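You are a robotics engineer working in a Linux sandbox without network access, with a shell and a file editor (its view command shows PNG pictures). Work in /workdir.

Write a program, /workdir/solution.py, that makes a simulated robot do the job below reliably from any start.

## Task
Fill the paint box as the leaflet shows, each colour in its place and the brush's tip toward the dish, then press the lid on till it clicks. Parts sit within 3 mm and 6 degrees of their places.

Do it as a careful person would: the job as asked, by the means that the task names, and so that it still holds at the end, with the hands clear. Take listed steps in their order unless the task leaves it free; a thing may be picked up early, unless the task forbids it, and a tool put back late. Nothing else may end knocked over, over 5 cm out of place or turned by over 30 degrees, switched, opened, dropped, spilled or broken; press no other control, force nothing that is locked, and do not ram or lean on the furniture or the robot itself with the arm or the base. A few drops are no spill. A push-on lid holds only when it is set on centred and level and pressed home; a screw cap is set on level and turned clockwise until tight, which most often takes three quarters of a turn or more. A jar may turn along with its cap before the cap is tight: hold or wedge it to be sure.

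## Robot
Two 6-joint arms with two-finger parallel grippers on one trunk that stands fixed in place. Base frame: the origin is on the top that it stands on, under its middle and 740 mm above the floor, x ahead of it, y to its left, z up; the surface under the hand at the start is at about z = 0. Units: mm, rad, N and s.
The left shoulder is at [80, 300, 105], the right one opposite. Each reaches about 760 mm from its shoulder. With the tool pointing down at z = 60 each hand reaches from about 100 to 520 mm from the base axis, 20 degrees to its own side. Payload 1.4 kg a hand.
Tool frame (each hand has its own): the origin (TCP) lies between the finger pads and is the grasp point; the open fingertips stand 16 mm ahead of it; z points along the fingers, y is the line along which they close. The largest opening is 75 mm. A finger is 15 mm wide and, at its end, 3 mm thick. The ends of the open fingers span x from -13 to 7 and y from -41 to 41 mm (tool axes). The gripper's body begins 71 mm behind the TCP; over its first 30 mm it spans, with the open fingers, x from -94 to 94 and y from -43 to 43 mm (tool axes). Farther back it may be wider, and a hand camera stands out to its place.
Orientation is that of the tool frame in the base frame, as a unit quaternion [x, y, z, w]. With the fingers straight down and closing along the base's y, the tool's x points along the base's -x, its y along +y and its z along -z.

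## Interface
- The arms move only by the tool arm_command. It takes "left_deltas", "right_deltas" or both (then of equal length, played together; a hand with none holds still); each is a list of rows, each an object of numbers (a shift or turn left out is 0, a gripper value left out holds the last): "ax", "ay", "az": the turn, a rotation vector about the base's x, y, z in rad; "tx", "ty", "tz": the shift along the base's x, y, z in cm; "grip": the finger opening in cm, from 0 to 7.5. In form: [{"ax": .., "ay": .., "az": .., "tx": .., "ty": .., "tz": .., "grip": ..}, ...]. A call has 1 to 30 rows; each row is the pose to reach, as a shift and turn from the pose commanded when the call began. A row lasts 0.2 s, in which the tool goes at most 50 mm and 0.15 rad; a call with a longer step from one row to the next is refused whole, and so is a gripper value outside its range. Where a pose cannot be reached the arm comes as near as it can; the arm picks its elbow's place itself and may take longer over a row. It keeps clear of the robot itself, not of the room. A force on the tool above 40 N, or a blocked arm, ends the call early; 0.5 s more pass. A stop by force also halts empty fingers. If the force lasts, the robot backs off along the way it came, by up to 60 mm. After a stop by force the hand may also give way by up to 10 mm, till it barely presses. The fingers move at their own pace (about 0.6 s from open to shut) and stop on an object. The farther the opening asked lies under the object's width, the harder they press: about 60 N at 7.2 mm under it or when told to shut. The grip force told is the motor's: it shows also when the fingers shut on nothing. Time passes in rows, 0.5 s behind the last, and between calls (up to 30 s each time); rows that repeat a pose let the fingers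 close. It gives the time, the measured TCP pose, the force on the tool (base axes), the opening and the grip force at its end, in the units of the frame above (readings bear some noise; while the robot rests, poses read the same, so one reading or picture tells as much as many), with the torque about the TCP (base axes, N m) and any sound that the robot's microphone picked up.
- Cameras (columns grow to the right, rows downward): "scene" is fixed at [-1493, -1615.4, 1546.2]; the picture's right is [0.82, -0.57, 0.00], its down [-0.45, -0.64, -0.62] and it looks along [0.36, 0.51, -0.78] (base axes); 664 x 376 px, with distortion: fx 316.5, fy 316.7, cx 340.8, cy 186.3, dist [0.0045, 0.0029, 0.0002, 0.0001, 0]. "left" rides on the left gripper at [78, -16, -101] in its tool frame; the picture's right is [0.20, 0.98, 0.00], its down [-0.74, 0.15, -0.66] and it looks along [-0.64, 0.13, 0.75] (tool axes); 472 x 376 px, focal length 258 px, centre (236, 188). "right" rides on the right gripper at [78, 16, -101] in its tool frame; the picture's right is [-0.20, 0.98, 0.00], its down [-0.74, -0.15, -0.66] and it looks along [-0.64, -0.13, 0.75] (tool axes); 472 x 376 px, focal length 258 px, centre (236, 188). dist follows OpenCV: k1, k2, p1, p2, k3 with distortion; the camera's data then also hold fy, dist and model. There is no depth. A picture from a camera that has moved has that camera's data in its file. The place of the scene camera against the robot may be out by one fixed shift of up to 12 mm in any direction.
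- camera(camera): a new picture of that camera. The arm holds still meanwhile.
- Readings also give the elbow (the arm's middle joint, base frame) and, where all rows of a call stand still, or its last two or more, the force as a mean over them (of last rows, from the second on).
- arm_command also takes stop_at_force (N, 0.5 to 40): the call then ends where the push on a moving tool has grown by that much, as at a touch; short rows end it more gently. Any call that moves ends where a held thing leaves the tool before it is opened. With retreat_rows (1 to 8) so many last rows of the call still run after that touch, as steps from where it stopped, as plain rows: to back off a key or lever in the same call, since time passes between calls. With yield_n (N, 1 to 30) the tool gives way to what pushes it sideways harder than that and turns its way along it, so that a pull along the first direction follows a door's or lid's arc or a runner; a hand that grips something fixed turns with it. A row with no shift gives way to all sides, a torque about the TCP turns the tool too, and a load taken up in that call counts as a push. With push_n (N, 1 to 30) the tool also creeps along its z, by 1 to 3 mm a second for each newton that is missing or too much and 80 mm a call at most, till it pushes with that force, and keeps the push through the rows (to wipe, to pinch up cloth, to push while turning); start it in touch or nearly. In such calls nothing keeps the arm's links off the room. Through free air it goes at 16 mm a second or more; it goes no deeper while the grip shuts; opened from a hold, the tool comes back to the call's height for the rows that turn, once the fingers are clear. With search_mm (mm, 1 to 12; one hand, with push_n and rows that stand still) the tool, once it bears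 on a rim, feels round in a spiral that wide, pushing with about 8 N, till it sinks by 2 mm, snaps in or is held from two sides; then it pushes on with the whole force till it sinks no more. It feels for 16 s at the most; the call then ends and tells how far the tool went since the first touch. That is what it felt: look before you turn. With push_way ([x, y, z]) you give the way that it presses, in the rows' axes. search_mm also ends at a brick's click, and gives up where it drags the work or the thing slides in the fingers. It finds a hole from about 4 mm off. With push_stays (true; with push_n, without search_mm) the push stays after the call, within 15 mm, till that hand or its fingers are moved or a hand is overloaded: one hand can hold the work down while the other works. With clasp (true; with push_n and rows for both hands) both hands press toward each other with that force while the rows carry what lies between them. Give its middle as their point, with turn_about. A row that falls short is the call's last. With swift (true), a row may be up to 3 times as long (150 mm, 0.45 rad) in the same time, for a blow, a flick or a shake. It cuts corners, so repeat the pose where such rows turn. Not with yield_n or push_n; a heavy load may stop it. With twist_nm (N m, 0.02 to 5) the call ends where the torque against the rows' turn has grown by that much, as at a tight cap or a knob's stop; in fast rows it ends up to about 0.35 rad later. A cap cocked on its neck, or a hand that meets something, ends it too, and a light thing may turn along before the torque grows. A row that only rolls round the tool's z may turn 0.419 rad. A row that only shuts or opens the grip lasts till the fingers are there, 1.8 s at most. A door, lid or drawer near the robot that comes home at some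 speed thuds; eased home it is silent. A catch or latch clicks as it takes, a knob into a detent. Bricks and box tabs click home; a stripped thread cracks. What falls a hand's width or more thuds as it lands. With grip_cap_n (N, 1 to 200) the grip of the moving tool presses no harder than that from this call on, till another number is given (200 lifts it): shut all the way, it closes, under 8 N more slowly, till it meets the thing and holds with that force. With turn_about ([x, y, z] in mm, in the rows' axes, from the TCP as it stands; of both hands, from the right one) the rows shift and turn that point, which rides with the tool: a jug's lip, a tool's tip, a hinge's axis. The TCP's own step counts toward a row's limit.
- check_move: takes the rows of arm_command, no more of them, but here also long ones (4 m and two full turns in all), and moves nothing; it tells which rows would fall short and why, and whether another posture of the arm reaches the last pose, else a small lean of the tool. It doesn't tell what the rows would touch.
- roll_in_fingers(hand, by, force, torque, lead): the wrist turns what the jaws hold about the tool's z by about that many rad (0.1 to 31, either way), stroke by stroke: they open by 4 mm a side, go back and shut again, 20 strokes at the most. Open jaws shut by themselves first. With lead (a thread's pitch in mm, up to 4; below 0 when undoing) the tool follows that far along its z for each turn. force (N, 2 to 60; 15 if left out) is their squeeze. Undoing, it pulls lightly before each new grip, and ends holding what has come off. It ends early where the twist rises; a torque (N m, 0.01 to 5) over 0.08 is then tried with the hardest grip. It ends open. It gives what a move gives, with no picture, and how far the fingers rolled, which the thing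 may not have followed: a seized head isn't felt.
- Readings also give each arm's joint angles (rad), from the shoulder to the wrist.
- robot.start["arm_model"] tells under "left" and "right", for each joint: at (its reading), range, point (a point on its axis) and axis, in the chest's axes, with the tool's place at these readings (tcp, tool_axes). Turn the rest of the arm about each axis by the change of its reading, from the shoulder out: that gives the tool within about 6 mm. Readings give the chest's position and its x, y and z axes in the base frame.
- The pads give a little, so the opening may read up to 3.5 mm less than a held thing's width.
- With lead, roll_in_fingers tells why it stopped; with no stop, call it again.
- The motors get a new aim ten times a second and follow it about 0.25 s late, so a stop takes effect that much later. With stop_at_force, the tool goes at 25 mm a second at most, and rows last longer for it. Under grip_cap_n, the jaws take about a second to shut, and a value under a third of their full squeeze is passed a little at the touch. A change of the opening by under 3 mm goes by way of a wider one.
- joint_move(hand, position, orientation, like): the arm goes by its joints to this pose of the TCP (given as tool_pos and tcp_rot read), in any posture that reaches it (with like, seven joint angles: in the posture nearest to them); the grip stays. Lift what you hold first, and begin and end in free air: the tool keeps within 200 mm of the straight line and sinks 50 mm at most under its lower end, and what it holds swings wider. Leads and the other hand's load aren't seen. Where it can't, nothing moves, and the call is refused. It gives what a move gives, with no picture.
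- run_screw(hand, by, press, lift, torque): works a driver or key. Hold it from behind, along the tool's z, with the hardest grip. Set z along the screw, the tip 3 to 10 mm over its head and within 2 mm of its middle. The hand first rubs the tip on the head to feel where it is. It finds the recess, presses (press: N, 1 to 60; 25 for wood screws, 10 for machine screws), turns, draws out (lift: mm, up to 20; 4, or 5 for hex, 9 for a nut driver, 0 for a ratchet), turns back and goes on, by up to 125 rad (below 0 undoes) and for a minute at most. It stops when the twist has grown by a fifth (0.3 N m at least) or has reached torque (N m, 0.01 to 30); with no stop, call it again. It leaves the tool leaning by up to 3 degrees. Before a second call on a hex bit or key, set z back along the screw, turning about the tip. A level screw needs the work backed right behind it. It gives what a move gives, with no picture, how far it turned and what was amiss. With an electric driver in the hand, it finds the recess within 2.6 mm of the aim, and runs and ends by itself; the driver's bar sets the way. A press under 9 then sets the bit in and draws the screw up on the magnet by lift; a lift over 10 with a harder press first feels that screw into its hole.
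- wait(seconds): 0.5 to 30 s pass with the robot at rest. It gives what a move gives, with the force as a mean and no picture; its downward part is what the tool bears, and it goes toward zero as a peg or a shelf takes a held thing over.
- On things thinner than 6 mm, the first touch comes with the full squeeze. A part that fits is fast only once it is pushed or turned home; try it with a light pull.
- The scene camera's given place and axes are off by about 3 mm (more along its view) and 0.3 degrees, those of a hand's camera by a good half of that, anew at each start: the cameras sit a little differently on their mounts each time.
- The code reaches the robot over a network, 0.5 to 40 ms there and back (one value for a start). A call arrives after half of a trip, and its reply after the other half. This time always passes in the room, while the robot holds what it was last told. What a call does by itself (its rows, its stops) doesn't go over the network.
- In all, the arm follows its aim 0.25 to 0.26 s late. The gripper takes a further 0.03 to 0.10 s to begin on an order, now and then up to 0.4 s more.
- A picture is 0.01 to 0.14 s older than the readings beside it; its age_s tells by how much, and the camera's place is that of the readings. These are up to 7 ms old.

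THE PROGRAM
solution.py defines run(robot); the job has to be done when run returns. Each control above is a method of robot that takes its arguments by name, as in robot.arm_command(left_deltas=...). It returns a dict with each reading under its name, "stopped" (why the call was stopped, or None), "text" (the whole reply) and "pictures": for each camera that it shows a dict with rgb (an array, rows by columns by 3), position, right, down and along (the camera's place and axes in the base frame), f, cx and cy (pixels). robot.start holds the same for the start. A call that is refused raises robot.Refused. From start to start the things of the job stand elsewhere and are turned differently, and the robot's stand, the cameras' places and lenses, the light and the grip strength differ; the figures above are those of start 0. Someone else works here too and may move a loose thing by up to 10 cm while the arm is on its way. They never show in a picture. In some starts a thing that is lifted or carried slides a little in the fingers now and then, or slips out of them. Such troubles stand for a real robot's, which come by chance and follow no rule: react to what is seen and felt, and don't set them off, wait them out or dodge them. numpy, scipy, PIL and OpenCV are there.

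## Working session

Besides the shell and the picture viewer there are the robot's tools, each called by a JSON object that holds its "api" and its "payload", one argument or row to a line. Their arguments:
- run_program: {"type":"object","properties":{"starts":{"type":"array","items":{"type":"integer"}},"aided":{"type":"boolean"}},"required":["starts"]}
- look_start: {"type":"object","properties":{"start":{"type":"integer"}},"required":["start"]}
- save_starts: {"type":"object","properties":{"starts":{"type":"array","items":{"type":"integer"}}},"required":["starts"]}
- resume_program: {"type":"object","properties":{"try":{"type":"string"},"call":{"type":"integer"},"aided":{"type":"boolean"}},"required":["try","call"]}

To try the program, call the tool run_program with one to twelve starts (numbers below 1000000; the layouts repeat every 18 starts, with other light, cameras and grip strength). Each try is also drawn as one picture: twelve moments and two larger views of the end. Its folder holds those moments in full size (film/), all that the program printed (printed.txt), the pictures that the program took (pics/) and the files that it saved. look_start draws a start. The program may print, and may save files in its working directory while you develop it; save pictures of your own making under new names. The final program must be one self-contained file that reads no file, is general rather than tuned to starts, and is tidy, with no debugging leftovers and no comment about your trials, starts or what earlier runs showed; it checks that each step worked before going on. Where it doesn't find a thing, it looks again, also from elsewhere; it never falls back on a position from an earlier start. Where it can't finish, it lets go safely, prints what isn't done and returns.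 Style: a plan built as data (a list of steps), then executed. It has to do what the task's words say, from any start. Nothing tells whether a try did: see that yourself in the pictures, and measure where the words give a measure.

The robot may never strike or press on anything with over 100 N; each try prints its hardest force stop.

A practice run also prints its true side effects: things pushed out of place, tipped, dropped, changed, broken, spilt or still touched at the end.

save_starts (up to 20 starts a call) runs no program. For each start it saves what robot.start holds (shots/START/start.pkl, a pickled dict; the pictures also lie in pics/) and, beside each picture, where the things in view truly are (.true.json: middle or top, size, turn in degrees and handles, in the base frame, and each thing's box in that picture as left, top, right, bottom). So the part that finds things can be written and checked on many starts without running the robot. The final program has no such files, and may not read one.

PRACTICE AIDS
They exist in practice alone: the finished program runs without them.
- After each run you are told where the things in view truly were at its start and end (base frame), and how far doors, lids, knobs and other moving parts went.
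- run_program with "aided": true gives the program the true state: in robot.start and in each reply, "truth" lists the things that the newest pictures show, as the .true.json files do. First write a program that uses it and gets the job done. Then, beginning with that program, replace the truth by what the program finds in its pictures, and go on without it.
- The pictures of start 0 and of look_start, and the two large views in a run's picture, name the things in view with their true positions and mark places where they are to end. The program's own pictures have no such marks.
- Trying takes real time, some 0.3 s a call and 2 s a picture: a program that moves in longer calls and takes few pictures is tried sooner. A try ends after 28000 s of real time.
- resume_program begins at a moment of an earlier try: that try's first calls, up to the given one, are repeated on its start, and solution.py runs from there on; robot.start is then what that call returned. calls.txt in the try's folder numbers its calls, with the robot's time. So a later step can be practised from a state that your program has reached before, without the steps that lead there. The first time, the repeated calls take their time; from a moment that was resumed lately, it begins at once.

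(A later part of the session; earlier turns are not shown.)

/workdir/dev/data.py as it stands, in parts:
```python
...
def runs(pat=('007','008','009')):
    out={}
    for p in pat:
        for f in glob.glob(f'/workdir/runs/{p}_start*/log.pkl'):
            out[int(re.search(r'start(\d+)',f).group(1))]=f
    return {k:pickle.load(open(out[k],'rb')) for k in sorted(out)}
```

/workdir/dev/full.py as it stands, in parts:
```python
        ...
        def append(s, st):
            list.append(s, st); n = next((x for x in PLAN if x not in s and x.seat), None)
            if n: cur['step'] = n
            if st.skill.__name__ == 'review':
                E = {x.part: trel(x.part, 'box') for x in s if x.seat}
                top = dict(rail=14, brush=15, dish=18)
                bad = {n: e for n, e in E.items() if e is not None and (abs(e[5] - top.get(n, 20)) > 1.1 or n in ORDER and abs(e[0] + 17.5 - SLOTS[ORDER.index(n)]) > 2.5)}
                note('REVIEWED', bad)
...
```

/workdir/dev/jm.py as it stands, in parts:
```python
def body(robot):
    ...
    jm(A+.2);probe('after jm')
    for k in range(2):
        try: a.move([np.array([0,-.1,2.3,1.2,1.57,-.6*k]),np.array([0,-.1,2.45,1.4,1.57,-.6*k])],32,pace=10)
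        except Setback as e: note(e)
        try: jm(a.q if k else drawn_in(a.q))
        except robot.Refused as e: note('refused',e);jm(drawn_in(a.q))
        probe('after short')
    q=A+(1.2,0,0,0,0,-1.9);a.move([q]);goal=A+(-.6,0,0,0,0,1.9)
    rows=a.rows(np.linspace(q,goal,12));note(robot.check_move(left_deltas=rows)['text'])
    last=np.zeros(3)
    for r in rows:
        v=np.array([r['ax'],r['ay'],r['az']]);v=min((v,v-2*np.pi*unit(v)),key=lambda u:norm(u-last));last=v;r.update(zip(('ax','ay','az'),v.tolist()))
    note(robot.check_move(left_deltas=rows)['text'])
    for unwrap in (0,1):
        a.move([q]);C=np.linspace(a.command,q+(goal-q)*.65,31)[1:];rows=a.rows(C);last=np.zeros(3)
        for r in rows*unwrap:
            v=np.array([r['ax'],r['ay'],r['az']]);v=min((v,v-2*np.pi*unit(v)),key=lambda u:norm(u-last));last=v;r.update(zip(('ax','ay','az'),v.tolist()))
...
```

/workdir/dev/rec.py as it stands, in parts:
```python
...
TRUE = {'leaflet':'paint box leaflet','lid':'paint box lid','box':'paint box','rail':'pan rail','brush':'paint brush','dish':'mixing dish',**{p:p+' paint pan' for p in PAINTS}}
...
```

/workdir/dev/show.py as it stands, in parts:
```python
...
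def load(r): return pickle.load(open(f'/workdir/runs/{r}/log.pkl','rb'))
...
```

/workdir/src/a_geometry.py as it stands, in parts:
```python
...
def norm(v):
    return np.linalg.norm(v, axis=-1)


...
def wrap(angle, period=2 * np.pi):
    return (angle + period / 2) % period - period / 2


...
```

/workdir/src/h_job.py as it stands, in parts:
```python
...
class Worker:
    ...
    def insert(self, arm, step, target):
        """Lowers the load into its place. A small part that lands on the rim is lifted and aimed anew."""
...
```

```bash
cd /workdir && ls; ls runs | tail -30; cat dev/rec.py dev/full.py dev/n.sh dev/calls.py dev/tr.py dev/crop.py dev/ed.py
```

```text
dev
pics
runs
shots
solution.py
src
start0
015_start0
015_start1
015_start2
015_start3
016_start0
016_start1
016_start13
016_start14
016_start2
016_start3
016_start4
016_start7
017_start0
017_start1
017_start13
017_start14
017_start2
017_start3
017_start4
017_start7
018_start0
018_start1
018_start2
019_start7
020_start0
020_start1
020_start13
020_start14
020_start2
020_start7
# ---- dev recorder
import pickle, time, traceback
LOG = []
TRUTH = {}
TRUE = {'leaflet':'paint box leaflet','lid':'paint box lid','box':'paint box','rail':'pan rail','brush':'paint brush','dish':'mixing dish',**{p:p+' paint pan' for p in PAINTS}}
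np.set_printoptions(precision=2, suppress=True, linewidth=200)
NOTES = open('notes.txt', 'w')
def note(*a):
    print(len(LOG), *[np.round(x, 2) if isinstance(x, float) else x for x in a], file=NOTES, flush=True)
def tpose(n):
    t = TRUTH[TRUE[n]]; return flat(*t['centre'][:2], t['foot_top_z'][0], np.radians(t['yaw']))
def trel(n, m):
    if TRUE[n] not in TRUTH or TRUE[m] not in TRUTH: return None
    T = inverse(tpose(m)) @ tpose(n); t = TRUTH[TRUE[n]]
    return np.r_[T[:3, 3], np.degrees(wrap(yaw_of(T), np.pi)), t['tilt'], t['foot_top_z'][1]].round(1)
class Rec:
    def __init__(s, r):
        s.r = r; s.start = r.start; s.Refused = r.Refused
    def __getattr__(s, name):
        def f(**kw):
            try: o = getattr(s.r, name)(**kw)
            except s.Refused as e: note('REFUSED', name, e); raise
            for t in o.get('truth') or []: TRUTH[t['name']] = t
            LOG.append(dict(name=name, kw=kw, o=o))
            if name == 'arm_command':
                ex = [l for l in o['text'].split('\n') if not l.startswith(('left_', 'right_', 'chest', 'clock', 'left joints', 'right joints', 'stops so far'))]
                if ex or o['stopped']: note('REPLY', o['stopped'], ex)
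            return o
        return f
def recorded(body):
    def run(robot):
        t0 = time.process_time()
        try: body(Rec(robot))
        except Exception: traceback.print_exc(); note(traceback.format_exc())
        print('calls', len(LOG), 'pics', sum(l['name'] == 'camera' for l in LOG), 'cpu', round(time.process_time() - t0))
        pickle.dump(dict(log=LOG, start=robot.start), open('log.pkl', 'wb'))
    return run
def spy(w):
    seen = {}; cur = {}
    def wrapm(o, name, after=None, before=None):
        g = getattr(o, name)
        def f(*a, **k):
            if before: before(*a)
            r = None
            try: r = g(*a, **k); return r
            finally:
                if after: after(r, *a)
        setattr(o, name, f)
    def state(r, arm):
        e = [l for l in LOG if l['name'] == 'camera'][-1]
        e['state'] = dict(side=arm.side, gap=arm.gap, mount=arm.camera.T, cam=arm.camera.pose(), need=[cur['step'].part] if cur else [], load=arm.load and arm.load.name, seen=dict(seen), poses={t.name: t.pose() for t in w.world.others()})
    def rel():
        st = cur['step']; t = w.things[st.part]
        return six(min((offset(s, t.pose()) for s in st.seats(w.things)), key=lambda o: abs(o[5]))).round(1)
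    def kit(): return ''.join({True: n[0].upper(), False: n[0], None: '-'}[seen.get(n)] for n in ('box', 'rail', cur['step'].part))
    def looked(r, arm):
        state(r, arm)
        if cur.pop('down', 0): note('  down', kit(), rel(), 'F', arm.reply[arm.side + '_wrist_force'][2], trel(cur['step'].part, 'box'))
    wrapm(w.world, 'follow', lambda r, v, t: seen.__setitem__(t.name, r))
    wrapm(w, 'snap', state, lambda arm: seen.clear())
    wrapm(w, 'look', looked)
    wrapm(w, 'search', lambda r, t: note('search', t.name, t.known, t.pose()[:3, 3].round(), TRUTH.get(TRUE[t.name], {}).get('centre')), lambda t: note('searching', t.name))
    wrapm(w, 'seize', None, lambda t, c: note('pick', t.name, c.arm.side, 'direct' if len(c.stops) > 1 else 'RELAY', 'cost', round(c.cost, 1), 'grasp', round(c.grasp.cost, 1), c.grasp.width, c.opening, t.pose()[:3, 3].round()))
    wrapm(w, 'line_up', lambda r, arm, rim: (note('  aimed', kit(), rel()), cur.__setitem__('down', 1)))
    wrapm(w, 'inspect', lambda r, arm, st: note('  inspected', kit(), cur.pop('rel', None), trel(st.part, 'box')))
    wrapm(w, 'lift_of', lambda r, st: st is cur.get('step') and cur.__setitem__('rel', (round(float(r), 1), rel())))
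    wrapm(w, 'set_aside', lambda r, arm, *a: note('aside', w.things[cur['step'].part].pose()[:3, 3].round()))
    return cur
def six(v): return np.r_[v[:3], np.degrees(v[3:])]
_Worker = Worker
def Worker(robot):
    w = _Worker(robot); cur = spy(w); cur['step'] = PLAN[0]; survey = w.survey; recover = w.recover; inspect = w.inspect
    def s(): survey(); note('missing', [n for n in w.things if not w.things[n].known])
    def r():
        e = sys.exc_info()[1]
        if e: note('SETBACK', e)
        recover()
    def i(arm, st): cur['step'] = st; inspect(arm, st)
    w.survey = s; w.recover = r; w.inspect = i
    class Done(list):
        def append(s, st):
            list.append(s, st); n = next((x for x in PLAN if x not in s and x.seat), None)
            if n: cur['step'] = n
            if st.skill.__name__ == 'review':
                E = {x.part: trel(x.part, 'box') for x in s if x.seat}
                top = dict(rail=14, brush=15, dish=18)
                bad = {n: e for n, e in E.items() if e is not None and (abs(e[5] - top.get(n, 20)) > 1.1 or n in ORDER and abs(e[0] + 17.5 - SLOTS[ORDER.index(n)]) > 2.5)}
                note('REVIEWED', bad)
    w.done = Done()
    return w
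import sys
run = recorded(run)
#!/bin/bash
# n.sh run [from to] : compact notes
awk -v a=${2:-0} -v b=${3:-99999} '$1>=a && $1<=b' /workdir/runs/$1/notes.txt | sed 's/array//; s/  */ /g; s/\. / /g; s/\.\]/]/g; s/\[ /[/g; s/ \]/]/g; s/-0 /0 /g; s/inspected/insp/' | cut -c1-${W:-150}
import sys;sys.path.insert(0,'/workdir/dev')
from show import *
d=load(sys.argv[1]);a,b=int(sys.argv[2]),int(sys.argv[3])
for i in range(a-1,min(b,len(d['log']))):
    e=d['log'][i];o=e['o']
    if e['name']=='check_move': continue
    k='right' if 'right_deltas' in e['kw'] else 'left';tr={t['name']:t for t in o.get('truth') or []}
    print(i+1,e['name'][:3],len(e['kw'].get(k+'_deltas',[])),*([o.get(k+'_tool_pos'),o.get(k+'_wrist_force'),o.get(k+'_finger_gap')] if e['name']!='camera' else []),*[(l['centre'],l['yaw'],l['foot_top_z'],l['tilt']) for n in sys.argv[4:] if (l:=tr.get(TRUE[n]))])
# tr.py run name : the calls at which the truth of a thing changed
import sys;sys.path.insert(0,'/workdir/dev')
from show import *
d=load(sys.argv[1]);last=None;a,b=(int(x) for x in sys.argv[3:5]) if len(sys.argv)>3 else (0,99999)
for i,e in enumerate(d['log']):
    for t in e['o'].get('truth') or []:
        if t['name']==TRUE[sys.argv[2]] and e['name']=='camera' and a<=i+1<=b:
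            k=(t['centre'],t['yaw'],t['tilt'],t['foot_top_z'])
            if k!=last: print(i+1,*k)
            last=k
# crop.py name run idx... : crops around a thing's believed place; env S = half size px, K = scale
import sys;sys.path.insert(0,'/workdir/dev')
from show import *
n=sys.argv[1];k=int(os.environ.get('K',2));S=int(os.environ.get('S',120));ims=[];lab=[]
for a in sys.argv[2:]:
    if '_' in a: d=load(a);continue
    i,s,W,v=restore(d,int(a)-1);t=W.things[n];im=overlay(W,v,k,[] if os.environ.get('RAW') else [n])[::-1,::-1]
    c=np.clip(v.pixels(t.seen_from(v.hand.camera)[0][:3,3]),S,(472-S,376-S)).astype(int)*k
    ims.append(im[c[1]-S*k:c[1]+S*k,c[0]-S*k:c[0]+S*k][::-1,::-1]);f=W.match(v,t);lab.append(f"{i+1} {s['seen'].get(n)} "+(f"{f.share:.2f} {f.extent:.2f}" if f else ''))
cv2.imwrite('/tmp/a.png',montage(ims,min(len(ims),1950//ims[0].shape[1]),lab))
def sub(f,a,b,n=1):
    f='/workdir/src/'+f;s=open(f).read();assert s.count(a)>=1,(f,'missing',a[:60]);assert n!=1 or s.count(a)==1,(f,'many',a[:60]);open(f,'w').write(s.replace(a,b))
def cut(f,a,z,b):
    """replace from the start of a up to (not including) z; z=None: to the end"""
    f='/workdir/src/'+f;s=open(f).read();assert s.count(a)==1,(f,s.count(a),a[:60]);i=s.index(a);j=len(s) if z is None else s.index(z,i+1);open(f,'w').write(s[:i]+b+s[j:])
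def app(f,b): open('/workdir/src/'+f,'a').write(b)
```

```bash
cd /workdir && dev/n.sh 020_start0 | grep -v "aimed\|down" | cut -c1-130; echo; python3 dev/tr.py 020_start0 box 0 99999 | awk 'NR%3==1'
```

```text
60 missing ['yellow']
65 pick rail left direct cost 0.0 grasp 0.0 26 42.0 [369 114 0]
105 insp bRR (inf, ([0.6, 5.1, -0.5, 0.5, -0.2, 0.3])) [-17.2 6.4 6 0 0 14]
105 SETBACK the rail does not lie flat in its place
112 pick rail right direct cost 0.0 grasp 0.0 26 42.0 [203 140 6]
144 SETBACK the rail does not go into its place
160 aside [162 29 0]
165 pick rail right direct cost 0.0 grasp 0.0 26 42.0 [162 29 0]
168 SETBACK the rail is not where it was
170 searching rail
177 search rail True [162 30 0] [166.0, 32.0, 4.0]
182 pick rail left direct cost 0.0 grasp 0.0 26 42.0 [162 30 0]
185 SETBACK the rail is not where it was
187 searching rail
191 search rail True [162 30 0] [166.0, 32.0, 4.0]
196 pick rail right direct cost 0.0 grasp 0.0 26 42.0 [162 30 0]
203 SETBACK the rail is not where it was
206 searching rail
212 search rail True [162 29 0] [166.0, 32.0, 4.0]
217 pick rail right direct cost 0.7 grasp 0.7 26 42.0 [162 29 0]
223 SETBACK the rail is not where it was
225 searching rail
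232 search rail True [162 29 0] [166.0, 32.0, 4.0]
237 pick rail left direct cost 0.7 grasp 0.7 26 42.0 [162 29 0]
285 insp BRR (3.9, ([-2 , -0.2, 1.8, 0.6, 1.1, 0.3])) [-19.6 7.7 6 0 1 18]
285 SETBACK the rail does not lie flat in its place
292 pick rail right direct cost 0.0 grasp 0.0 26 42.0 [205 137 8]
354 insp BRR (4.2, ([-0.2, -1.6, 1.7, -10.7, 0 , 0])) [-17.5 7.1 6 0 11 18]
354 SETBACK the rail does not lie flat in its place
359 pick rail right RELAY cost 0.0 grasp 0.0 26 42.0 [204 139 8]
372 SETBACK the rail is not between the fingers
375 searching rail
383 search rail True [203 139 6] [208.0, 142.0, 10.0]
392 insp BRR (0.1, ([0 , -0.6, -0.1, 0.2, -0.1, 0.2])) [-17.7 8.1 6 0 0 14]
392 searching yellow
408 search yellow True [130 305 0] [135.0, 308.0, 6.0]
411 pick yellow right RELAY cost 12.4 grasp 6.2 16 38.56 [130 305 0]
438 aside [154 36 0]
443 pick yellow left direct cost 0.0 grasp 0.0 19 35.0 [154 36 0]
478 insp BRY (0.8, ([-0.2, -0.1, 0.7, 0.1, 0.6, 0])) [-102.8 7.3 9 0 0 20]
483 pick orange right direct cost 0.2 grasp 0.0 19 35.0 [342 -121 0]
514 insp BRO (0.5, ([0.3, 0.3, 0.5, -0.1, -0.1, 0.2])) [-83.8 8.6 9 0 0 20]
519 pick red left direct cost 0.0 grasp 0.0 19 35.0 [225 263 0]
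559 insp BRR (0.6, ([0.3, -0.2, 0.6, 0.3, 0 , -0.3])) [-64.2 7 9 0 0 20]
564 pick pink right direct cost 0.1 grasp 0.0 19 31.0 [224 -156 4]
605 insp BRP (0.5, ([-0.1, 0.4, 0.4, 0.3, -0.8, 0])) [-46.1 8.1 9 0 0 20]
610 pick purple left direct cost 0.0 grasp 0.0 19 35.0 [218 81 0]
650 insp BRP (0.6, ([0.3, -0.3, 0.5, 0.4, -0.1, -0])) [-26.5 6.5 9 0 0 20]
655 pick blue left direct cost 0.0 grasp 0.0 19 35.0 [476 404 -0]
706 insp BRB (0.6, ([0.2, -0.2, 0.5, 0.3, -0.2, 0.1])) [-7.3 6.8 9 0 0 20]
711 pick teal left direct cost 0.0 grasp 0.0 19 35.0 [369 544 0]
741 insp BRT (0.5, ([0.2, -0.1, 0.4, 0.4, -0.2, -0.1])) [11.9 7.2 9 0 0 20]
746 pick green right direct cost 0.0 grasp 0.0 19 35.0 [222 -235 0]
785 insp BRG (0.5, ([-0.4, 0 , 0.4, 0.4, -0.5, 0])) [29.2 7.2 9 0 0 20]
790 pick brown right direct cost 0.0 grasp 0.0 19 35.0 [402 -137 -0]
825 insp BRB (0.4, ([-0.3, 0.5, 0.3, 0.7, 0.1, 0.1])) [48.3 8.5 9 0 0 20]
828 pick black left RELAY cost 3.4 grasp 2.5 19 35.0 [560 305 -0]
836 SETBACK the black is not where it was
839 searching black
843 search black True [561 306 -0] [565.0, 306.0, 6.0]
846 pick black left RELAY cost 3.5 grasp 3.5 19 35.0 [561 306 -0]
871 aside [338 261 -0]
876 pick black left direct cost 0.1 grasp 0.0 19 35.0 [338 261 -0]
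908 insp BRB (0.4, ([0.3, 0.2, 0.3, 0.3, 0 , -0.8])) [68.8 7.1 9 -1 0 20]
913 pick brush left direct cost 1.4 grasp 0.0 9 25.0 [425 306 6]
963 insp BRB (inf, ([4.8, 6.3, 1.3, 0 , 0.1, 1])) [-73.3 -16 3 -1 4 22]
963 SETBACK the brush does not lie flat in its place
970 pick brush left direct cost 14.6 grasp 0.0 9 14.0 [209 154 8]
991 SETBACK the brush is not between the fingers
994 searching brush
1006 search brush True [221 157 16] [261.0, 149.0, 13.0]
1011 pick brush left direct cost 2.5 grasp 0.7 9 16.0 [221 157 16]
1061 insp BRb (inf, ([0., 0., 0., 0., 0., 0])) [-65.4 -15.4 3 -1 90 22]
1061 SETBACK the brush does not lie flat in its place
1063 searching brush
1071 search brush True [229 169 15] [254.0, 157.0, 12.0]
1076 pick brush left direct cost 1.3 grasp 0.0 9 25.0 [229 169 15]
1126 insp BRb (inf, ([0., 0., 0., 0., 0., 0])) [-48.3 -14.7 2 -1 120 22]
1126 SETBACK the brush does not lie flat in its place
1128 searching brush
1132 search brush True [233 155 8] [238.0, 162.0, 12.0]
1137 pick brush left direct cost 12.6 grasp 0.0 9 14.0 [233 155 8]
1140 SETBACK there is too little room beside the brush
1147 pick brush left direct cost 21.3 grasp 0.7 9 25.0 [235 159 1]
1150 SETBACK the brush is not where it was
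1152 searching brush
1164 search brush True [232 170 1] [238.0, 162.0, 12.0]
1169 pick brush left direct cost 23.0 grasp 0.0 9 25.0 [232 170 1]
1172 SETBACK the brush is not where it was
1174 searching brush
1182 search brush True [232 154 11] [238.0, 162.0, 12.0]
1187 pick brush left direct cost 13.4 grasp 0.7 9 14.0 [232 154 11]
1235 insp BRB (1.7, ([0.1, 0 , 1.4, 0 , 0.2, -0])) [-29.6 -16.4 4 0 127 17]
1265 pick box left direct cost 0.0 grasp 0.0 56 72.0 [184 151 -0]
1283 pick dish right direct cost 0.3 grasp 0.0 40 56.0 [430 -52 -0]
1329 REPLY None ['right hand out of reach, approached as far as the arm can: row 6 (row 6: the arm would meet the other arm; short
1330 insp B-D (inf, ([374.9, -159.9, -5.5, -0.3, -0.5, 85.5])) [98 -0.3 6 0 0 18]
1330 SETBACK the right arm was stopped on its way
1335 pick dish left RELAY cost 0.1 grasp 0.0 40 56.0 [62 137 7]
1361 aside [157 43 0]
1366 pick dish left direct cost 0.0 grasp 0.0 40 56.0 [157 43 0]
1468 SETBACK the dish does not go into its place
1475 REPLY None ["left hand out of reach, approached as far as the arm can: row 2 (row 2: the arm would meet the robot's body; sho
1476 aside [61 136 44]
1476 SETBACK the left arm was stopped on its way
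1482 REPLY None ["left hand out of reach, approached as far as the arm can: row 2 (row 2: the arm would meet the robot's body; sho
1483 aside [61 136 44]
1483 SETBACK the left arm was stopped on its way
1489 REPLY None ["left hand out of reach, approached as far as the arm can: row 2 (row 2: the arm would meet the robot's body; sho
1490 aside [61 136 44]
1490 SETBACK the left arm was stopped on its way
1496 REPLY None ["left hand out of reach, approached as far as the arm can: row 2 (row 2: the arm would meet the robot's body; sho
1497 aside [61 136 44]
1497 SETBACK the left arm was stopped on its way
1503 REPLY None ["left hand out of reach, approached as far as the arm can: row 2 (row 2: the arm would meet the robot's body; sho
1504 aside [61 136 44]
1504 SETBACK the left arm was stopped on its way
1510 REPLY None ["left hand out of reach, approached as far as the arm can: row 1 (row 1: the arm would meet the robot's body; sho
1511 aside [61 136 44]
1511 SETBACK the left arm was stopped on its way
1517 REPLY None ["left hand out of reach, approached as far as the arm can: row 1 (row 1: the arm would meet the robot's body; sho
1518 aside [61 136 44]
1518 SETBACK the left arm was stopped on its way
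1524 REPLY None ["left hand out of reach, approached as far as the arm can: row 1 (row 1: the arm would meet the robot's body; sho
1525 aside [61 136 44]
1525 SETBACK the left arm was stopped on its way
1531 REPLY None ["left hand out of reach, approached as far as the arm can: row 1 (row 1: the arm would meet the robot's body; sho
1532 aside [61 136 44]
1532 SETBACK the left arm was stopped on its way
1538 REPLY None ["left hand out of reach, approached as far as the arm can: row 1 (row 1: the arm would meet the robot's body; sho
1539 aside [61 136 44]
1544 REPLY None ["left hand out of reach, approached as far as the arm can: row 1 (row 1: the arm would meet the robot's body; sho
1545 aside [61 136 44]

5 [194.0, 157.0, 5.0] 171.0 0 [0.0, 11.0]
383 [192.0, 153.0, 5.0] 170.0 0 [0.0, 11.0]
698 [189.0, 154.0, 5.0] 170.0 0 [0.0, 11.0]
998 [186.0, 149.0, 5.0] 170.0 0 [0.0, 11.0]
1097 [188.0, 158.0, 5.0] 172.0 0 [0.0, 11.0]
1122 [188.0, 155.0, 5.0] 171.0 0 [0.0, 11.0]
1459 [164.0, 137.0, 5.0] 179.0 0 [0.0, 11.0]
```

```bash
cd /workdir && dev/n.sh 020_start2 | grep -v "aimed\|down" | cut -c1-130 | tail -50; echo; python3 dev/tr.py 020_start2 box 0 99999 | tail -12
```

```text
1289 search brush True [188 157 3] [193.0, 154.0, 11.0]
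1294 pick brush right direct cost 17.6 grasp 0.0 9 18.0 [188 157 3]
1301 SETBACK the brush is not where it was
1303 searching brush
1311 search brush True [232 166 6] [193.0, 154.0, 11.0]
1316 pick brush left direct cost 10.9 grasp 0.7 9 14.0 [232 166 6]
1319 SETBACK the brush is not where it was
1321 searching brush
1329 search brush True [198 148 -3] [193.0, 154.0, 11.0]
1334 pick brush left direct cost 30.7 grasp 0.0 9 25.0 [198 148 -3]
1337 SETBACK the brush is not where it was
1340 searching brush
1344 search brush True [228 167 9] [193.0, 154.0, 11.0]
1349 pick brush left direct cost 12.9 grasp 0.7 9 14.0 [228 167 9]
1370 SETBACK the brush is not between the fingers
1373 searching brush
1377 search brush True [184 160 15] [192.0, 155.0, 11.0]
1382 pick brush right direct cost 9.2 grasp 0.7 9 14.0 [184 160 15]
1390 SETBACK the brush is not where it was
1393 searching brush
1421 search brush True [190 155 11] [192.0, 155.0, 11.0]
1426 pick brush right direct cost 2.2 grasp 0.7 9 16.0 [190 155 11]
1496 insp BRB (1.5, ([0.8, 0.2, 1.5, 0 , 0 , 0.2])) [-27.8 -16.2 6 0 0 16]
1501 pick dish left direct cost 0.0 grasp 0.0 40 56.0 [376 111 -0]
1553 insp BRD (-0.2, ([-0.9, 0.6, -0.5, 0.4, 0.6, 0.2])) [97.7 0.1 6 0 0 18]
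1558 REVIEWED {}
1563 pick lid left direct cost 0.0 grasp 0.0 56 72.0 [465 93 -1]
1625 SETBACK the lid does not go into its place
1632 SETBACK the box is not where it was
1634 searching box
1638 REPLY None ['the left upper arm leant on something, up to 6 N']
1640 REPLY None ['the left upper arm leant on something, up to 6 N']
1641 search box True [217 154 0] [221.0, 152.0, 5.0]
1644 REPLY None ['the left upper arm leant on something, up to 6 N']
1647 REPLY None ['the left upper arm leant on something, up to 6 N']
1693 SETBACK the lid does not go into its place
1700 SETBACK the box is not where it was
1702 searching box
1706 REPLY None ['the left upper arm leant on something, up to 5 N']
1708 REPLY None ['the left upper arm leant on something, up to 4 N']
1709 search box True [215 123 0] [218.0, 121.0, 5.0]
1712 REPLY None ['the left upper arm leant on something, up to 4 N']
1715 REPLY None ['the left upper arm leant on something, up to 4 N']
1761 SETBACK the lid does not go into its place
1813 SETBACK the lid does not go into its place
1820 SETBACK the box is not where it was
1822 searching box
1828 search box True [215 94 0] [217.0, 93.0, 5.0]
1854 insp B-L (0.7, ([-0.3, 0.2, 0.3, -0.6, 0.1, -0])) [0.4 -0.9 6 0 0 27]
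1861 REPLY None ['heard: snap']

1746 [223.0, 120.0, 5.0] -15.0 0 [0.0, 11.0]
1759 [223.0, 121.0, 5.0] -15.0 0 [0.0, 11.0]
1761 [223.0, 121.0, 5.0] -15.0 0 [0.0, 10.0]
1768 [223.0, 121.0, 5.0] -15.0 0 [0.0, 11.0]
1785 [218.0, 96.0, 5.0] -26.0 0 [0.0, 11.0]
1798 [218.0, 94.0, 5.0] -26.0 0 [0.0, 11.0]
1811 [218.0, 93.0, 5.0] -26.0 0 [0.0, 11.0]
1813 [217.0, 93.0, 5.0] -26.0 0 [0.0, 10.0]
1820 [217.0, 93.0, 5.0] -26.0 0 [0.0, 11.0]
1844 [218.0, 93.0, 5.0] -26.0 0 [0.0, 11.0]
1846 [218.0, 93.0, 6.0] -26.0 1 [0.0, 11.0]
1850 [218.0, 93.0, 5.0] -26.0 0 [0.0, 11.0]
```

```bash
cd /workdir && dev/n.sh 020_start2 0 1290 | grep -v "aimed\|down" | cut -c1-120; dev/n.sh 020_start2 1563 1700 | grep "aimed\|down";  python3 dev/tr.py 020_start2 box 0 1750 | awk 'NR%4==1'; python3 dev/tr.py 020_start2 brown 1500 1900
```

```text
60 missing ['brush', 'blue', 'rest']
65 pick rail left direct cost 0.0 grasp 0.0 26 42.0 [494 364 -0]
116 insp BRR (3.9, ([1.5, 0.6, 2 , -0.4, -1.1, 0])) [-16.1 8 6 0 1 18]
116 SETBACK the rail does not lie flat in its place
123 pick rail left direct cost 0.0 grasp 0.0 26 42.0 [213 190 9]
187 insp BRR (-0.1, ([-0.6, 0.4, -0.3, -0.2, 0.1, -0])) [-18.1 8.3 6 0 0 14]
192 pick yellow left direct cost 3.5 grasp 1.5 19 35.0 [190 263 0]
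259 insp BRY (inf, ([-0.2, -4 , 0.4, 0.5, -0.8, -0])) [-104 6.7 9 0 0 20]
259 SETBACK the yellow does not lie flat in its place
264 pick yellow left RELAY cost 2.4 grasp 0.7 19 35.0 [121 176 10]
286 aside [159 42 0]
291 pick yellow left direct cost 2.2 grasp 0.7 19 35.0 [159 42 0]
354 insp BRY (inf, ([-3.7, 3.1, 4.4, 0.1, -0.6, 0.3])) [-107.7 9.2 14 1 0 25]
354 SETBACK the yellow does not lie flat in its place
359 pick yellow left RELAY cost 4.0 grasp 2.5 16 32.0 [116 177 14]
382 aside [156 41 0]
387 pick yellow left direct cost 2.5 grasp 0.7 19 35.0 [156 41 0]
434 insp BRY (0.6, ([-0.4, 0.4, 0.6, 0.1, -0.2, 0])) [-103.8 7.7 9 0 0 20]
439 pick orange left direct cost 0.0 grasp 0.0 19 35.0 [221 29 0]
468 insp BRO (0.4, ([-0.1, 0.5, 0.3, -0.1, -0.1, -0.2])) [-84.6 8.9 9 -1 0 20]
471 pick red left RELAY cost 5.4 grasp 3.5 16 33.26 [129 260 0]
480 REPLY stopped in row 1 (left hand): the force on the tool passed its limit at 40 N (the readings are from after the 
481 SETBACK the red is not between the fingers
484 searching red
489 search red True [128 261 0] [135.0, 260.0, 6.0]
492 pick red left RELAY cost 7.0 grasp 3.5 16 33.26 [128 261 0]
516 aside [219 75 0]
521 pick red left direct cost 0.0 grasp 0.0 19 35.0 [219 75 0]
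578 insp BRR (0.6, ([-0.4, 0.4, 0.5, 0.1, -0.3, -0])) [-65.5 8 9 0 0 20]
583 pick pink right direct cost 1.1 grasp 0.0 19 35.0 [275 -251 -0]
651 insp BRP (0.8, ([0.4, -0.2, 0.6, -0.8, -0.2, 0.1])) [-45.4 7.6 9 0 0 20]
658 pick purple right direct cost 2.7 grasp 0.7 19 35.0 [198 -243 0]
717 insp BRP (0.6, ([-0.3, -0.1, 0.5, -0.4, 0.3, -0.3])) [-27.3 7.4 9 -1 0 20]
717 searching blue
734 search blue True [121 326 0] [129.0, 323.0, 6.0]
737 pick blue left RELAY cost 11.2 grasp 5.2 16 38.56 [121 326 0]
762 aside [216 529 0]
767 pick blue left direct cost 0.0 grasp 0.0 19 35.0 [216 529 0]
809 insp BRB (0.6, ([-0.3, 0.1, 0.5, -0.3, -0.2, -0.1])) [-9.2 7.2 9 0 0 20]
814 pick teal left direct cost 0.0 grasp 0.0 19 35.0 [298 267 -0]
852 insp BRT (0.5, ([-0.3, 0.3, 0.5, -0.3, -0.1, 0])) [10 7.8 9 0 0 20]
857 pick green left direct cost 0.0 grasp 0.0 19 35.0 [120 97 1]
900 insp BRG (0.5, ([-0.3, 0.2, 0.4, 0 , -0.2, -0.5])) [29.1 7.5 9 -1 0 20]
905 pick brown left direct cost 0.1 grasp 0.0 19 35.0 [160 -136 0]
995 insp BRB (inf, ([-1.7, -0.8, 2.4, -1.9, 11 , -3.1])) [47.2 7.3 9 -3 21 25]
995 SETBACK the brown does not lie flat in its place
1000 pick brown left RELAY cost 0.0 grasp 0.0 19 35.0 [263 187 11]
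1028 aside [268 112 0]
1033 pick brown left direct cost 0.0 grasp 0.0 19 35.0 [268 112 0]
1075 insp BRB (0.6, ([-0.1, 0.4, 0.6, -0.2, -0.3, -0.1])) [48.4 8.2 9 0 0 20]
1080 pick black left direct cost 0.0 grasp 0.0 19 35.0 [248 267 0]
1181 insp BRB (0.7, ([-0.2, -0.4, 0.6, 0 , -0.4, 0])) [67.3 6.8 9 0 0 20]
1181 searching brush
1185 search brush True [408 373 5] [421.0, 332.0, 13.0]
1190 pick brush left direct cost 0.9 grasp 0.0 9 25.0 [408 373 5]
1193 SETBACK the brush is not where it was
1195 searching brush
1199 search brush True [414 338 7] [421.0, 332.0, 13.0]
1204 pick brush left direct cost 1.6 grasp 0.7 9 25.0 [414 338 7]
1254 insp BRB (inf, ([-0.4, 4.9, 1 , 0 , 0.2, 0.3])) [-29 -14.6 6 0 6 16]
1254 SETBACK the brush does not lie flat in its place
1261 pick brush left direct cost 11.9 grasp 0.0 9 14.0 [189 160 7]
1282 SETBACK the brush is not between the fingers
1285 searching brush
1289 search brush True [188 157 3] [193.0, 154.0, 11.0]
1623 aimed --l [-3.6 4.3 11.9 -7.9 -7.7 0]
1625 down --l [-3.6 5 11.5 -8.9 -8.9 0.1] F 20.5 [4.3 14.2 11 9 8 49]
1691 aimed --l [-9.7 -1.8 22.7 -18.4 -15.8 -0.1]
1693 down b-l [-9.8 -4.9 22.3 -21.6 -18 -0.5] F 24.7 [7.8 34.5 0 13 23 80]
5 [234.0, 186.0, 5.0] 6.0 0 [0.0, 11.0]
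217 [233.0, 182.0, 5.0] 6.0 0 [0.0, 11.0]
255 [229.0, 180.0, 5.0] 7.0 0 [0.0, 11.0]
464 [225.0, 174.0, 5.0] 8.0 0 [0.0, 11.0]
1067 [221.0, 172.0, 5.0] 7.0 0 [0.0, 11.0]
1368 [220.0, 173.0, 5.0] 6.0 0 [0.0, 11.0]
1597 [220.0, 152.0, 5.0] -3.0 0 [0.0, 11.0]
1691 [218.0, 121.0, 5.0] -16.0 0 [0.0, 11.0]
1506 [268.0, 186.0, 15.0] 6.0 0 [9.0, 20.0]
1545 [267.0, 186.0, 15.0] 6.0 0 [9.0, 20.0]
1597 [270.0, 156.0, 14.0] -3.0 4 [8.0, 20.0]
1610 [270.0, 160.0, 18.0] 0.0 91 [9.0, 28.0]
1623 [271.0, 160.0, 18.0] 0.0 91 [9.0, 28.0]
1632 [271.0, 161.0, 19.0] 0.0 90 [9.0, 28.0]
1665 [267.0, 117.0, 18.0] -10.0 90 [9.0, 28.0]
1678 [267.0, 113.0, 18.0] -11.0 90 [9.0, 28.0]
1700 [267.0, 113.0, 19.0] -11.0 90 [9.0, 28.0]
1733 [268.0, 76.0, 16.0] -34.0 172 [9.0, 23.0]
1746 [270.0, 78.0, 14.0] -26.0 125 [2.0, 26.0]
1759 [272.0, 79.0, 14.0] -26.0 124 [2.0, 27.0]
1761 [272.0, 79.0, 14.0] -26.0 123 [1.0, 26.0]
1768 [269.0, 77.0, 11.0] -16.0 124 [0.0, 22.0]
1785 [254.0, 41.0, 10.0] -26.0 90 [0.0, 19.0]
1798 [254.0, 39.0, 10.0] -26.0 90 [0.0, 19.0]
1811 [253.0, 38.0, 10.0] -26.0 90 [0.0, 19.0]
1844 [252.0, 36.0, 10.0] -26.0 90 [0.0, 19.0]
```

```bash
cd /workdir && cat dev/show.py; python3 dev/calls.py 020_start2 1575 1634 lid box | cut -c1-210
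```

```text
# show.py run idx... : crops of logged pictures (nearest at or before idx) with believed outlines; env K scale, FULL=1
import sys;sys.path.insert(0,'/workdir/dev')
from lib import *
def load(r): return pickle.load(open(f'/workdir/runs/{r}/log.pkl','rb'))
def restore(d,i):
    while 'state' not in d['log'][i]: i-=1
    e=d['log'][i];s=e['state'];B=Belief();h=Hand(B,d['start'],s['side']);W=World(B);h.gap=s['gap'];h.camera.T=s['mount'];h.tool.T=inverse(h.linkage.T)@s['cam']@inverse(s['mount'])
    B.P*=0;h.place=lambda *a:None
    for n,T in s['poses'].items(): W.things[n].assume(None,T,[.5,.5,.5,.01,.01,.01]);W.things[n].known=True
    if s.get('load'): W.things[s['load']].attach(h.tool)
    return i,s,W,View(e['o']['pictures'][s['side']],h)
if __name__=='__main__':
    ims=[];lab=[];full=os.environ.get('FULL');k=int(os.environ.get('K',1 if full else 3))
    for a in sys.argv[1:]:
        if '_' in a: d=load(a);continue
        i,s,W,v=restore(d,min(int(a),len(d['log']))-1);im=overlay(W,v,k,None if not os.environ.get('RAW') else [])
        ims.append(im if full else im[130*k:300*k,155*k:317*k]);lab.append(f"{i+1} "+' '.join(f"{n}:{s['seen'].get(n)}" for n in s['need']))
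        for n in s['need']:
            t=W.things[n];f=W.match(v,t) if t.known else None
            if not s['seen'].get(n): print(i+1,n,s['seen'].get(n),f and (round(f.share,2),round(f.extent,2),W.paint_of(v,f.T),offset(t.seen_from(v.hand.camera)[0],f.T)))
    cv2.imwrite('/tmp/a.png',montage(ims,min(len(ims),1950//ims[0].shape[1]),lab))
1578 arm 30 [222.3, 224.4, 92.4] [0.5, -1.5, -1.1] 55.2 ([223.0, 227.0, 79.0], -175.0, [68.0, 90.0], 0) ([220.0, 173.0, 5.0], 7.0, [0.0, 11.0], 0)
1579 arm 3 [211.5, 227.1, 74.5] [3.2, -1.2, 2.3] 55.2 ([213.0, 229.0, 61.0], -175.0, [47.0, 76.0], 2) ([220.0, 173.0, 5.0], 7.0, [0.0, 11.0], 0)
1580 cam 0 ([213.0, 229.0, 61.0], -175.0, [47.0, 76.0], 2) ([220.0, 173.0, 5.0], 7.0, [0.0, 11.0], 0)
1581 arm 5 [211.5, 228.3, 57.4] [3.4, -0.3, 2.5] 55.2 ([212.0, 232.0, 45.0], -173.0, [13.0, 76.0], 10) ([220.0, 173.0, 5.0], 7.0, [0.0, 11.0], 0)
1582 cam 0 ([212.0, 232.0, 45.0], -173.0, [13.0, 76.0], 10) ([220.0, 173.0, 5.0], 7.0, [0.0, 11.0], 0)
1583 arm 10 [215.6, 170.9, 59.1] [1.6, 0.0, -0.4] 55.2 ([219.0, 176.0, 46.0], -173.0, [21.0, 71.0], 7) ([219.0, 152.0, 5.0], -3.0, [0.0, 11.0], 0)
1584 arm 8 [215.5, 168.0, 42.5] [-1.7, 1.3, 8.0] 55.2 ([221.0, 173.0, 30.0], -173.0, [19.0, 40.0], 0) ([219.0, 152.0, 5.0], -3.0, [0.0, 11.0], 0)
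1585 arm 4 [217.2, 165.0, 40.0] [-2.2, 3.0, 12.5] 55.2 ([222.0, 170.0, 27.0], -173.0, [12.0, 43.0], 2) ([219.0, 152.0, 5.0], -3.0, [0.0, 11.0], 0)
1586 arm 4 [217.7, 165.1, 40.0] [-3.7, 2.6, 11.8] 55.2 ([222.0, 170.0, 27.0], -173.0, [12.0, 43.0], 2) ([219.0, 152.0, 5.0], -3.0, [0.0, 11.0], 0)
1587 arm 4 [218.1, 165.1, 40.1] [-4.3, 3.9, 13.0] 55.2 ([223.0, 170.0, 27.0], -173.0, [12.0, 42.0], 2) ([219.0, 152.0, 5.0], -3.0, [0.0, 11.0], 0)
1588 arm 4 [218.2, 165.9, 40.1] [-3.0, 1.1, 10.7] 55.2 ([223.0, 170.0, 28.0], -173.0, [12.0, 43.0], 2) ([219.0, 152.0, 5.0], -3.0, [0.0, 11.0], 0)
1589 arm 4 [218.3, 165.8, 40.1] [-2.7, 1.3, 9.7] 55.2 ([223.0, 170.0, 28.0], -173.0, [12.0, 43.0], 2) ([219.0, 152.0, 5.0], -3.0, [0.0, 11.0], 0)
1590 arm 4 [218.4, 165.8, 40.1] [-2.2, 1.2, 10.8] 55.2 ([223.0, 170.0, 28.0], -173.0, [12.0, 43.0], 2) ([220.0, 152.0, 5.0], -3.0, [0.0, 11.0], 0)
1591 arm 4 [218.3, 165.4, 40.2] [-1.9, 2.1, 11.0] 55.2 ([223.0, 170.0, 28.0], -173.0, [12.0, 43.0], 2) ([220.0, 152.0, 5.0], -3.0, [0.0, 11.0], 0)
1592 arm 4 [218.4, 165.2, 40.2] [-3.0, 1.5, 10.8] 55.2 ([223.0, 170.0, 28.0], -173.0, [12.0, 43.0], 2) ([220.0, 152.0, 5.0], -3.0, [0.0, 11.0], 0)
1593 arm 4 [218.4, 164.9, 40.2] [-2.0, 1.3, 11.2] 55.2 ([223.0, 169.0, 28.0], -173.0, [12.0, 43.0], 2) ([220.0, 152.0, 5.0], -3.0, [0.0, 11.0], 0)
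1594 arm 4 [218.5, 164.8, 40.3] [-2.4, 1.9, 11.0] 55.2 ([223.0, 169.0, 28.0], -173.0, [12.0, 43.0], 2) ([220.0, 152.0, 5.0], -3.0, [0.0, 11.0], 0)
1595 arm 4 [218.6, 164.8, 40.3] [-2.6, 2.4, 10.4] 55.2 ([223.0, 169.0, 28.0], -173.0, [12.0, 44.0], 2) ([220.0, 152.0, 5.0], -3.0, [0.0, 11.0], 0)
1596 arm 4 [218.7, 164.7, 40.3] [-2.4, 1.5, 11.3] 55.2 ([223.0, 169.0, 28.0], -173.0, [12.0, 44.0], 2) ([220.0, 152.0, 5.0], -3.0, [0.0, 11.0], 0)
1597 cam 0 ([223.0, 169.0, 28.0], -173.0, [12.0, 44.0], 2) ([220.0, 152.0, 5.0], -3.0, [0.0, 11.0], 0)
1598 arm 4 [218.8, 164.6, 40.4] [-2.2, 0.8, 12.1] 55.2 ([223.0, 169.0, 28.0], -173.0, [12.0, 44.0], 3) ([220.0, 152.0, 5.0], -3.0, [0.0, 11.0], 0)
1599 arm 4 [219.1, 164.6, 40.4] [-2.1, 2.1, 11.2] 55.2 ([224.0, 169.0, 28.0], -173.0, [12.0, 44.0], 3) ([220.0, 152.0, 5.0], -3.0, [0.0, 11.0], 0)
1600 arm 4 [218.8, 164.0, 40.5] [-2.4, 1.6, 10.4] 55.2 ([224.0, 169.0, 28.0], -173.0, [12.0, 44.0], 3) ([220.0, 152.0, 5.0], -3.0, [0.0, 11.0], 0)
1601 arm 4 [219.0, 163.9, 40.6] [-2.2, 1.2, 11.4] 55.2 ([224.0, 169.0, 28.0], -173.0, [12.0, 44.0], 3) ([220.0, 152.0, 5.0], -3.0, [0.0, 11.0], 0)
1602 arm 4 [219.1, 163.7, 40.5] [-2.5, 1.9, 11.0] 55.2 ([224.0, 169.0, 28.0], -173.0, [12.0, 44.0], 3) ([220.0, 152.0, 5.0], -3.0, [0.0, 11.0], 0)
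1603 arm 4 [219.6, 163.4, 40.8] [-2.3, 1.7, 11.5] 55.2 ([224.0, 168.0, 29.0], -173.0, [12.0, 45.0], 3) ([220.0, 152.0, 5.0], -3.0, [0.0, 11.0], 0)
1604 arm 4 [219.8, 163.5, 40.8] [-1.8, 1.4, 9.7] 55.2 ([224.0, 168.0, 29.0], -173.0, [12.0, 45.0], 3) ([220.0, 152.0, 5.0], -3.0, [0.0, 11.0], 0)
1605 arm 4 [219.9, 163.1, 40.5] [-1.8, 0.8, 11.9] 55.2 ([224.0, 168.0, 28.0], -173.0, [12.0, 44.0], 3) ([220.0, 152.0, 5.0], -3.0, [0.0, 11.0], 0)
1606 arm 4 [220.0, 162.9, 40.6] [-2.0, 1.3, 11.4] 55.2 ([224.0, 168.0, 28.0], -173.0, [12.0, 45.0], 4) ([220.0, 152.0, 5.0], -3.0, [0.0, 11.0], 0)
1607 arm 4 [220.3, 163.1, 40.5] [-2.4, 1.3, 11.5] 55.2 ([224.0, 168.0, 29.0], -173.0, [12.0, 45.0], 4) ([220.0, 152.0, 5.0], -3.0, [0.0, 11.0], 0)
1608 arm 4 [220.6, 163.0, 40.5] [-2.4, 0.8, 11.2] 55.2 ([224.0, 167.0, 29.0], -174.0, [12.0, 45.0], 4) ([220.0, 152.0, 5.0], -3.0, [0.0, 11.0], 0)
1609 arm 4 [220.7, 163.0, 40.5] [-1.4, 0.3, 11.2] 55.2 ([225.0, 167.0, 29.0], -174.0, [12.0, 45.0], 4) ([220.0, 152.0, 5.0], -3.0, [0.0, 11.0], 0)
1610 cam 0 ([225.0, 167.0, 29.0], -174.0, [12.0, 45.0], 4) ([220.0, 152.0, 5.0], -3.0, [0.0, 11.0], 0)
1611 arm 4 [221.2, 163.2, 40.7] [-2.8, 0.1, 13.4] 55.2 ([225.0, 167.0, 29.0], -174.0, [12.0, 46.0], 5) ([220.0, 152.0, 5.0], -3.0, [0.0, 11.0], 0)
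1612 arm 4 [221.0, 163.0, 40.9] [-1.9, 0.9, 12.1] 55.2 ([225.0, 167.0, 29.0], -174.0, [12.0, 46.0], 5) ([221.0, 152.0, 5.0], -3.0, [0.0, 11.0], 0)
1613 arm 4 [221.2, 162.9, 41.0] [-3.0, 0.1, 11.1] 55.2 ([225.0, 167.0, 29.0], -174.0, [12.0, 46.0], 5) ([221.0, 152.0, 5.0], -3.0, [0.0, 11.0], 0)
1614 arm 4 [221.2, 162.9, 41.0] [-2.1, 0.7, 12.3] 55.2 ([225.0, 167.0, 29.0], -174.0, [12.0, 46.0], 5) ([221.0, 152.0, 5.0], -3.0, [0.0, 11.0], 0)
1615 arm 4 [221.5, 163.2, 41.1] [-2.3, -0.9, 11.3] 55.2 ([225.0, 167.0, 29.0], -174.0, [12.0, 46.0], 5) ([221.0, 152.0, 5.0], -3.0, [0.0, 11.0], 0)
1616 arm 4 [221.7, 163.0, 41.1] [-1.8, 0.9, 11.9] 55.2 ([225.0, 167.0, 29.0], -174.0, [12.0, 47.0], 5) ([221.0, 152.0, 5.0], -3.0, [0.0, 11.0], 0)
1617 arm 4 [221.6, 162.3, 41.1] [-1.4, 1.1, 12.2] 55.2 ([226.0, 167.0, 29.0], -174.0, [12.0, 47.0], 6) ([221.0, 152.0, 5.0], -3.0, [0.0, 11.0], 0)
1618 arm 4 [221.7, 162.7, 41.2] [-2.5, 0.6, 11.6] 55.2 ([226.0, 167.0, 29.0], -174.0, [12.0, 47.0], 6) ([221.0, 152.0, 5.0], -3.0, [0.0, 11.0], 0)
1619 arm 4 [221.8, 162.7, 41.2] [-1.5, 0.4, 12.6] 55.2 ([226.0, 167.0, 30.0], -174.0, [12.0, 47.0], 6) ([221.0, 152.0, 5.0], -3.0, [0.0, 11.0], 0)
1620 arm 4 [221.8, 162.7, 41.3] [-1.9, 1.2, 12.1] 55.2 ([226.0, 167.0, 30.0], -174.0, [12.0, 47.0], 6) ([221.0, 152.0, 5.0], -3.0, [0.0, 11.0], 0)
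1621 arm 4 [221.9, 162.6, 41.3] [-1.3, 1.8, 12.8] 55.2 ([226.0, 167.0, 30.0], -174.0, [12.0, 48.0], 6) ([221.0, 152.0, 5.0], -3.0, [0.0, 11.0], 0)
1622 arm 4 [221.5, 162.0, 41.4] [-1.7, 0.0, 13.1] 55.2 ([226.0, 167.0, 30.0], -174.0, [12.0, 48.0], 7) ([221.0, 152.0, 5.0], -3.0, [0.0, 11.0], 0)
1623 cam 0 ([226.0, 167.0, 30.0], -174.0, [12.0, 48.0], 7) ([221.0, 152.0, 5.0], -3.0, [0.0, 11.0], 0)
1624 arm 6 [221.8, 160.6, 40.8] [-1.6, -0.1, 20.5] 55.2 ([226.0, 166.0, 30.0], -174.0, [11.0, 49.0], 8) ([221.0, 152.0, 5.0], -3.0, [0.0, 11.0], 0)
1625 cam 0 ([226.0, 166.0, 30.0], -174.0, [11.0, 49.0], 8) ([221.0, 152.0, 5.0], -3.0, [0.0, 11.0], 0)
1626 arm 3 [222.5, 160.7, 42.0] [-0.9, -1.3, 7.9] 55.2 ([226.0, 166.0, 30.0], -174.0, [11.0, 49.0], 7) ([221.0, 152.0, 5.0], -3.0, [0.0, 11.0], 0)
1627 arm 11 [219.5, 163.4, 66.2] [-0.7, -1.0, -2.8] 55.2 ([224.0, 168.0, 53.0], -174.0, [35.0, 72.0], 8) ([221.0, 152.0, 5.0], -3.0, [0.0, 11.0], 0)
1628 arm 3 [186.2, -390.0, 141.0] [0.5, 0.6, -1.2] 13.9 ([224.0, 168.0, 53.0], -174.0, [35.0, 72.0], 8) ([221.0, 152.0, 5.0], -3.0, [0.0, 11.0], 0)
1631 arm 6 [219.2, 216.2, 76.0] [1.4, -1.8, 1.3] 55.2 ([224.0, 218.0, 63.0], -171.0, [22.0, 104.0], 14) ([221.0, 152.0, 5.0], -3.0, [0.0, 11.0], 0)
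1632 cam 0 ([224.0, 218.0, 63.0], -171.0, [22.0, 104.0], 14) ([221.0, 152.0, 5.0], -3.0, [0.0, 11.0], 0)
1633 arm 3 [219.6, 216.3, 75.5] [0.5, -1.2, 0.9] 55.2 ([224.0, 218.0, 62.0], -171.0, [22.0, 103.0], 14) ([221.0, 152.0, 5.0], -3.0, [0.0, 11.0], 0)
1634 arm 3 [186.1, -390.4, 141.2] [-0.2, -0.7, -0.7] 13.9 ([224.0, 218.0, 62.0], -171.0, [22.0, 103.0], 14) ([221.0, 152.0, 5.0], -3.0, [0.0, 11.0], 0)
```

```bash
cd /workdir && cat > dev/drag.py <<'E'
# drag.py runs... : the calls at which the box moved
import sys;sys.path.insert(0,'/workdir/dev')
from show import *
for r in sys.argv[1:]:
    d=load(r);last=None;need='';out=[]
    for i,e in enumerate(d['log']):
        if 'state' in e: need=''.join(e['state']['need'])
        for t in e['o'].get('truth') or []:
            if t['name']==TRUE['box']:
                k=np.r_[t['centre'][:2],t['yaw']]
                if last is not None:
                    dl=k-last;dl[2]=wrap(dl[2],360)
                    if norm(dl)>1.5:
                        rows=e['kw'].get('left_deltas') or e['kw'].get('right_deltas') or [{}]
                        out.append(f"{i+1}:{need}:{e.get('who','')}{len(rows)}{'g%.0f'%(rows[0]['grip']*10) if 'grip' in rows[0] else ''}{dl.astype(int).tolist()}".replace(' ',''))
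                last=k
    print(r,*out)
E
python3 dev/drag.py 020_start0 020_start1 020_start2 020_start7 020_start13 020_start14; cat runs/0{15,16,17,18,19,20}*/notes.txt | grep REPLY | sed 's/^[0-9]* //; s/[0-9]\+/N/g' | cut -c1-140 | sort | uniq -c | sort -rn | head -20
```

```text
020_start0 99:rail:3g36[-2,-4,0] 125:rail:3g20[-1,-3,-1] 371:rail:3g20[1,3,0] 957:brush:3g14[-1,-4,0] 991:brush:3g14[-1,-2,0] 1031:brush:3g3[1,3,1] 1093:brush:3g3[1,5,1] 1207:brush:3g3[0,-3,-1] 1275:dish:11[-24,-15,9]
020_start1 143:rail:3g36[3,2,0] 176:yellow:3g29[2,1,-1] 220:orange:6[-1,1,1] 224:orange:3g29[2,2,-1] 332:purple:6[-1,2,0] 335:purple:3g29[3,2,0] 464:green:3g29[3,2,1] 693:dish:3g37[0,2,0] 756:rail:3g36[-4,0,0] 823:rail:3g36[-4,-1,0]
020_start2 110:rail:3g36[0,-5,1] 250:yellow:6[-1,1,1] 253:yellow:3g29[-1,-3,0] 428:yellow:3g29[-1,-3,0] 462:orange:3g29[-1,-3,1] 567:red:6[-1,1,-1] 571:red:3g29[-1,-3,0] 1583:lid:10[-1,-21,-10] 1651:lid:10[-4,-26,-12] 1719:lid:10[-1,-5,-2] 1740:lid:4[2,5,3] 1771:lid:10[-6,-22,-10]
020_start7 94:rail:3g36[0,-4,0] 159:yellow:6[-2,0,0] 225:orange:3g29[0,-4,-1] 396:blue:6[-2,0,0] 634:brown:6[-2,1,-1] 839:brush:3g25[-3,-5,0] 861:brush:3g3[0,2,1] 957:brush:3g25[0,-6,2]
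020_start13 93:rail:3g36[4,3,0] 154:yellow:3g29[3,2,0] 176:yellow:3g13[1,1,-1] 378:orange:3g29[4,3,1] 683:purple:6[-1,1,1] 688:purple:3g29[4,3,0] 863:brown:3g29[3,1,1] 913:black:3g29[3,1,1] 1035:brush:3g3[2,1,-1] 1159:brush:3g3[-7,0,0] 1160:brush:3g25[3,3,0] 1221:brush:3g3[-2,-1,1]
020_start14 99:rail:3g36[5,1,-1] 277:red:3g29[4,1,-1] 515:blue:3g29[5,0,2]
     48 REPLY None ['stops so far: N']
     22 REPLY None ['the left upper arm leant on something, up to N N']
     15 REPLY None ["left hand out of reach, approached as far as the arm can: row N (row N: the arm would meet the robot's body; short by N.N mm an
     11 REPLY None ["right hand out of reach, approached as far as the arm can: row N (row N: the arm would meet the robot's body; short by N.N mm a
      3 REPLY stopped in row N (left hand): the arm was blocked (arm near the robot's body); the commanded pose is now the measured one ['stops so f
      2 REPLY None ['heard: snap']
      1 REPLY stopped in row N (left hand): the held thing left the tool; the commanded pose is now the measured one ['stopped in row N (left hand):
      1 REPLY stopped in row N (left hand): the force on the tool passed its limit at N N (the readings are from after the stop); the commanded pose
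      1 REPLY None ['right hand out of reach, approached as far as the arm can: row N (row N: the arm would meet the other arm; short by N.N mm and 
      1 REPLY None ['left hand out of reach, approached as far as the arm can: row N (row N: joint N, N at its end (N is at the shoulder); short by 
```

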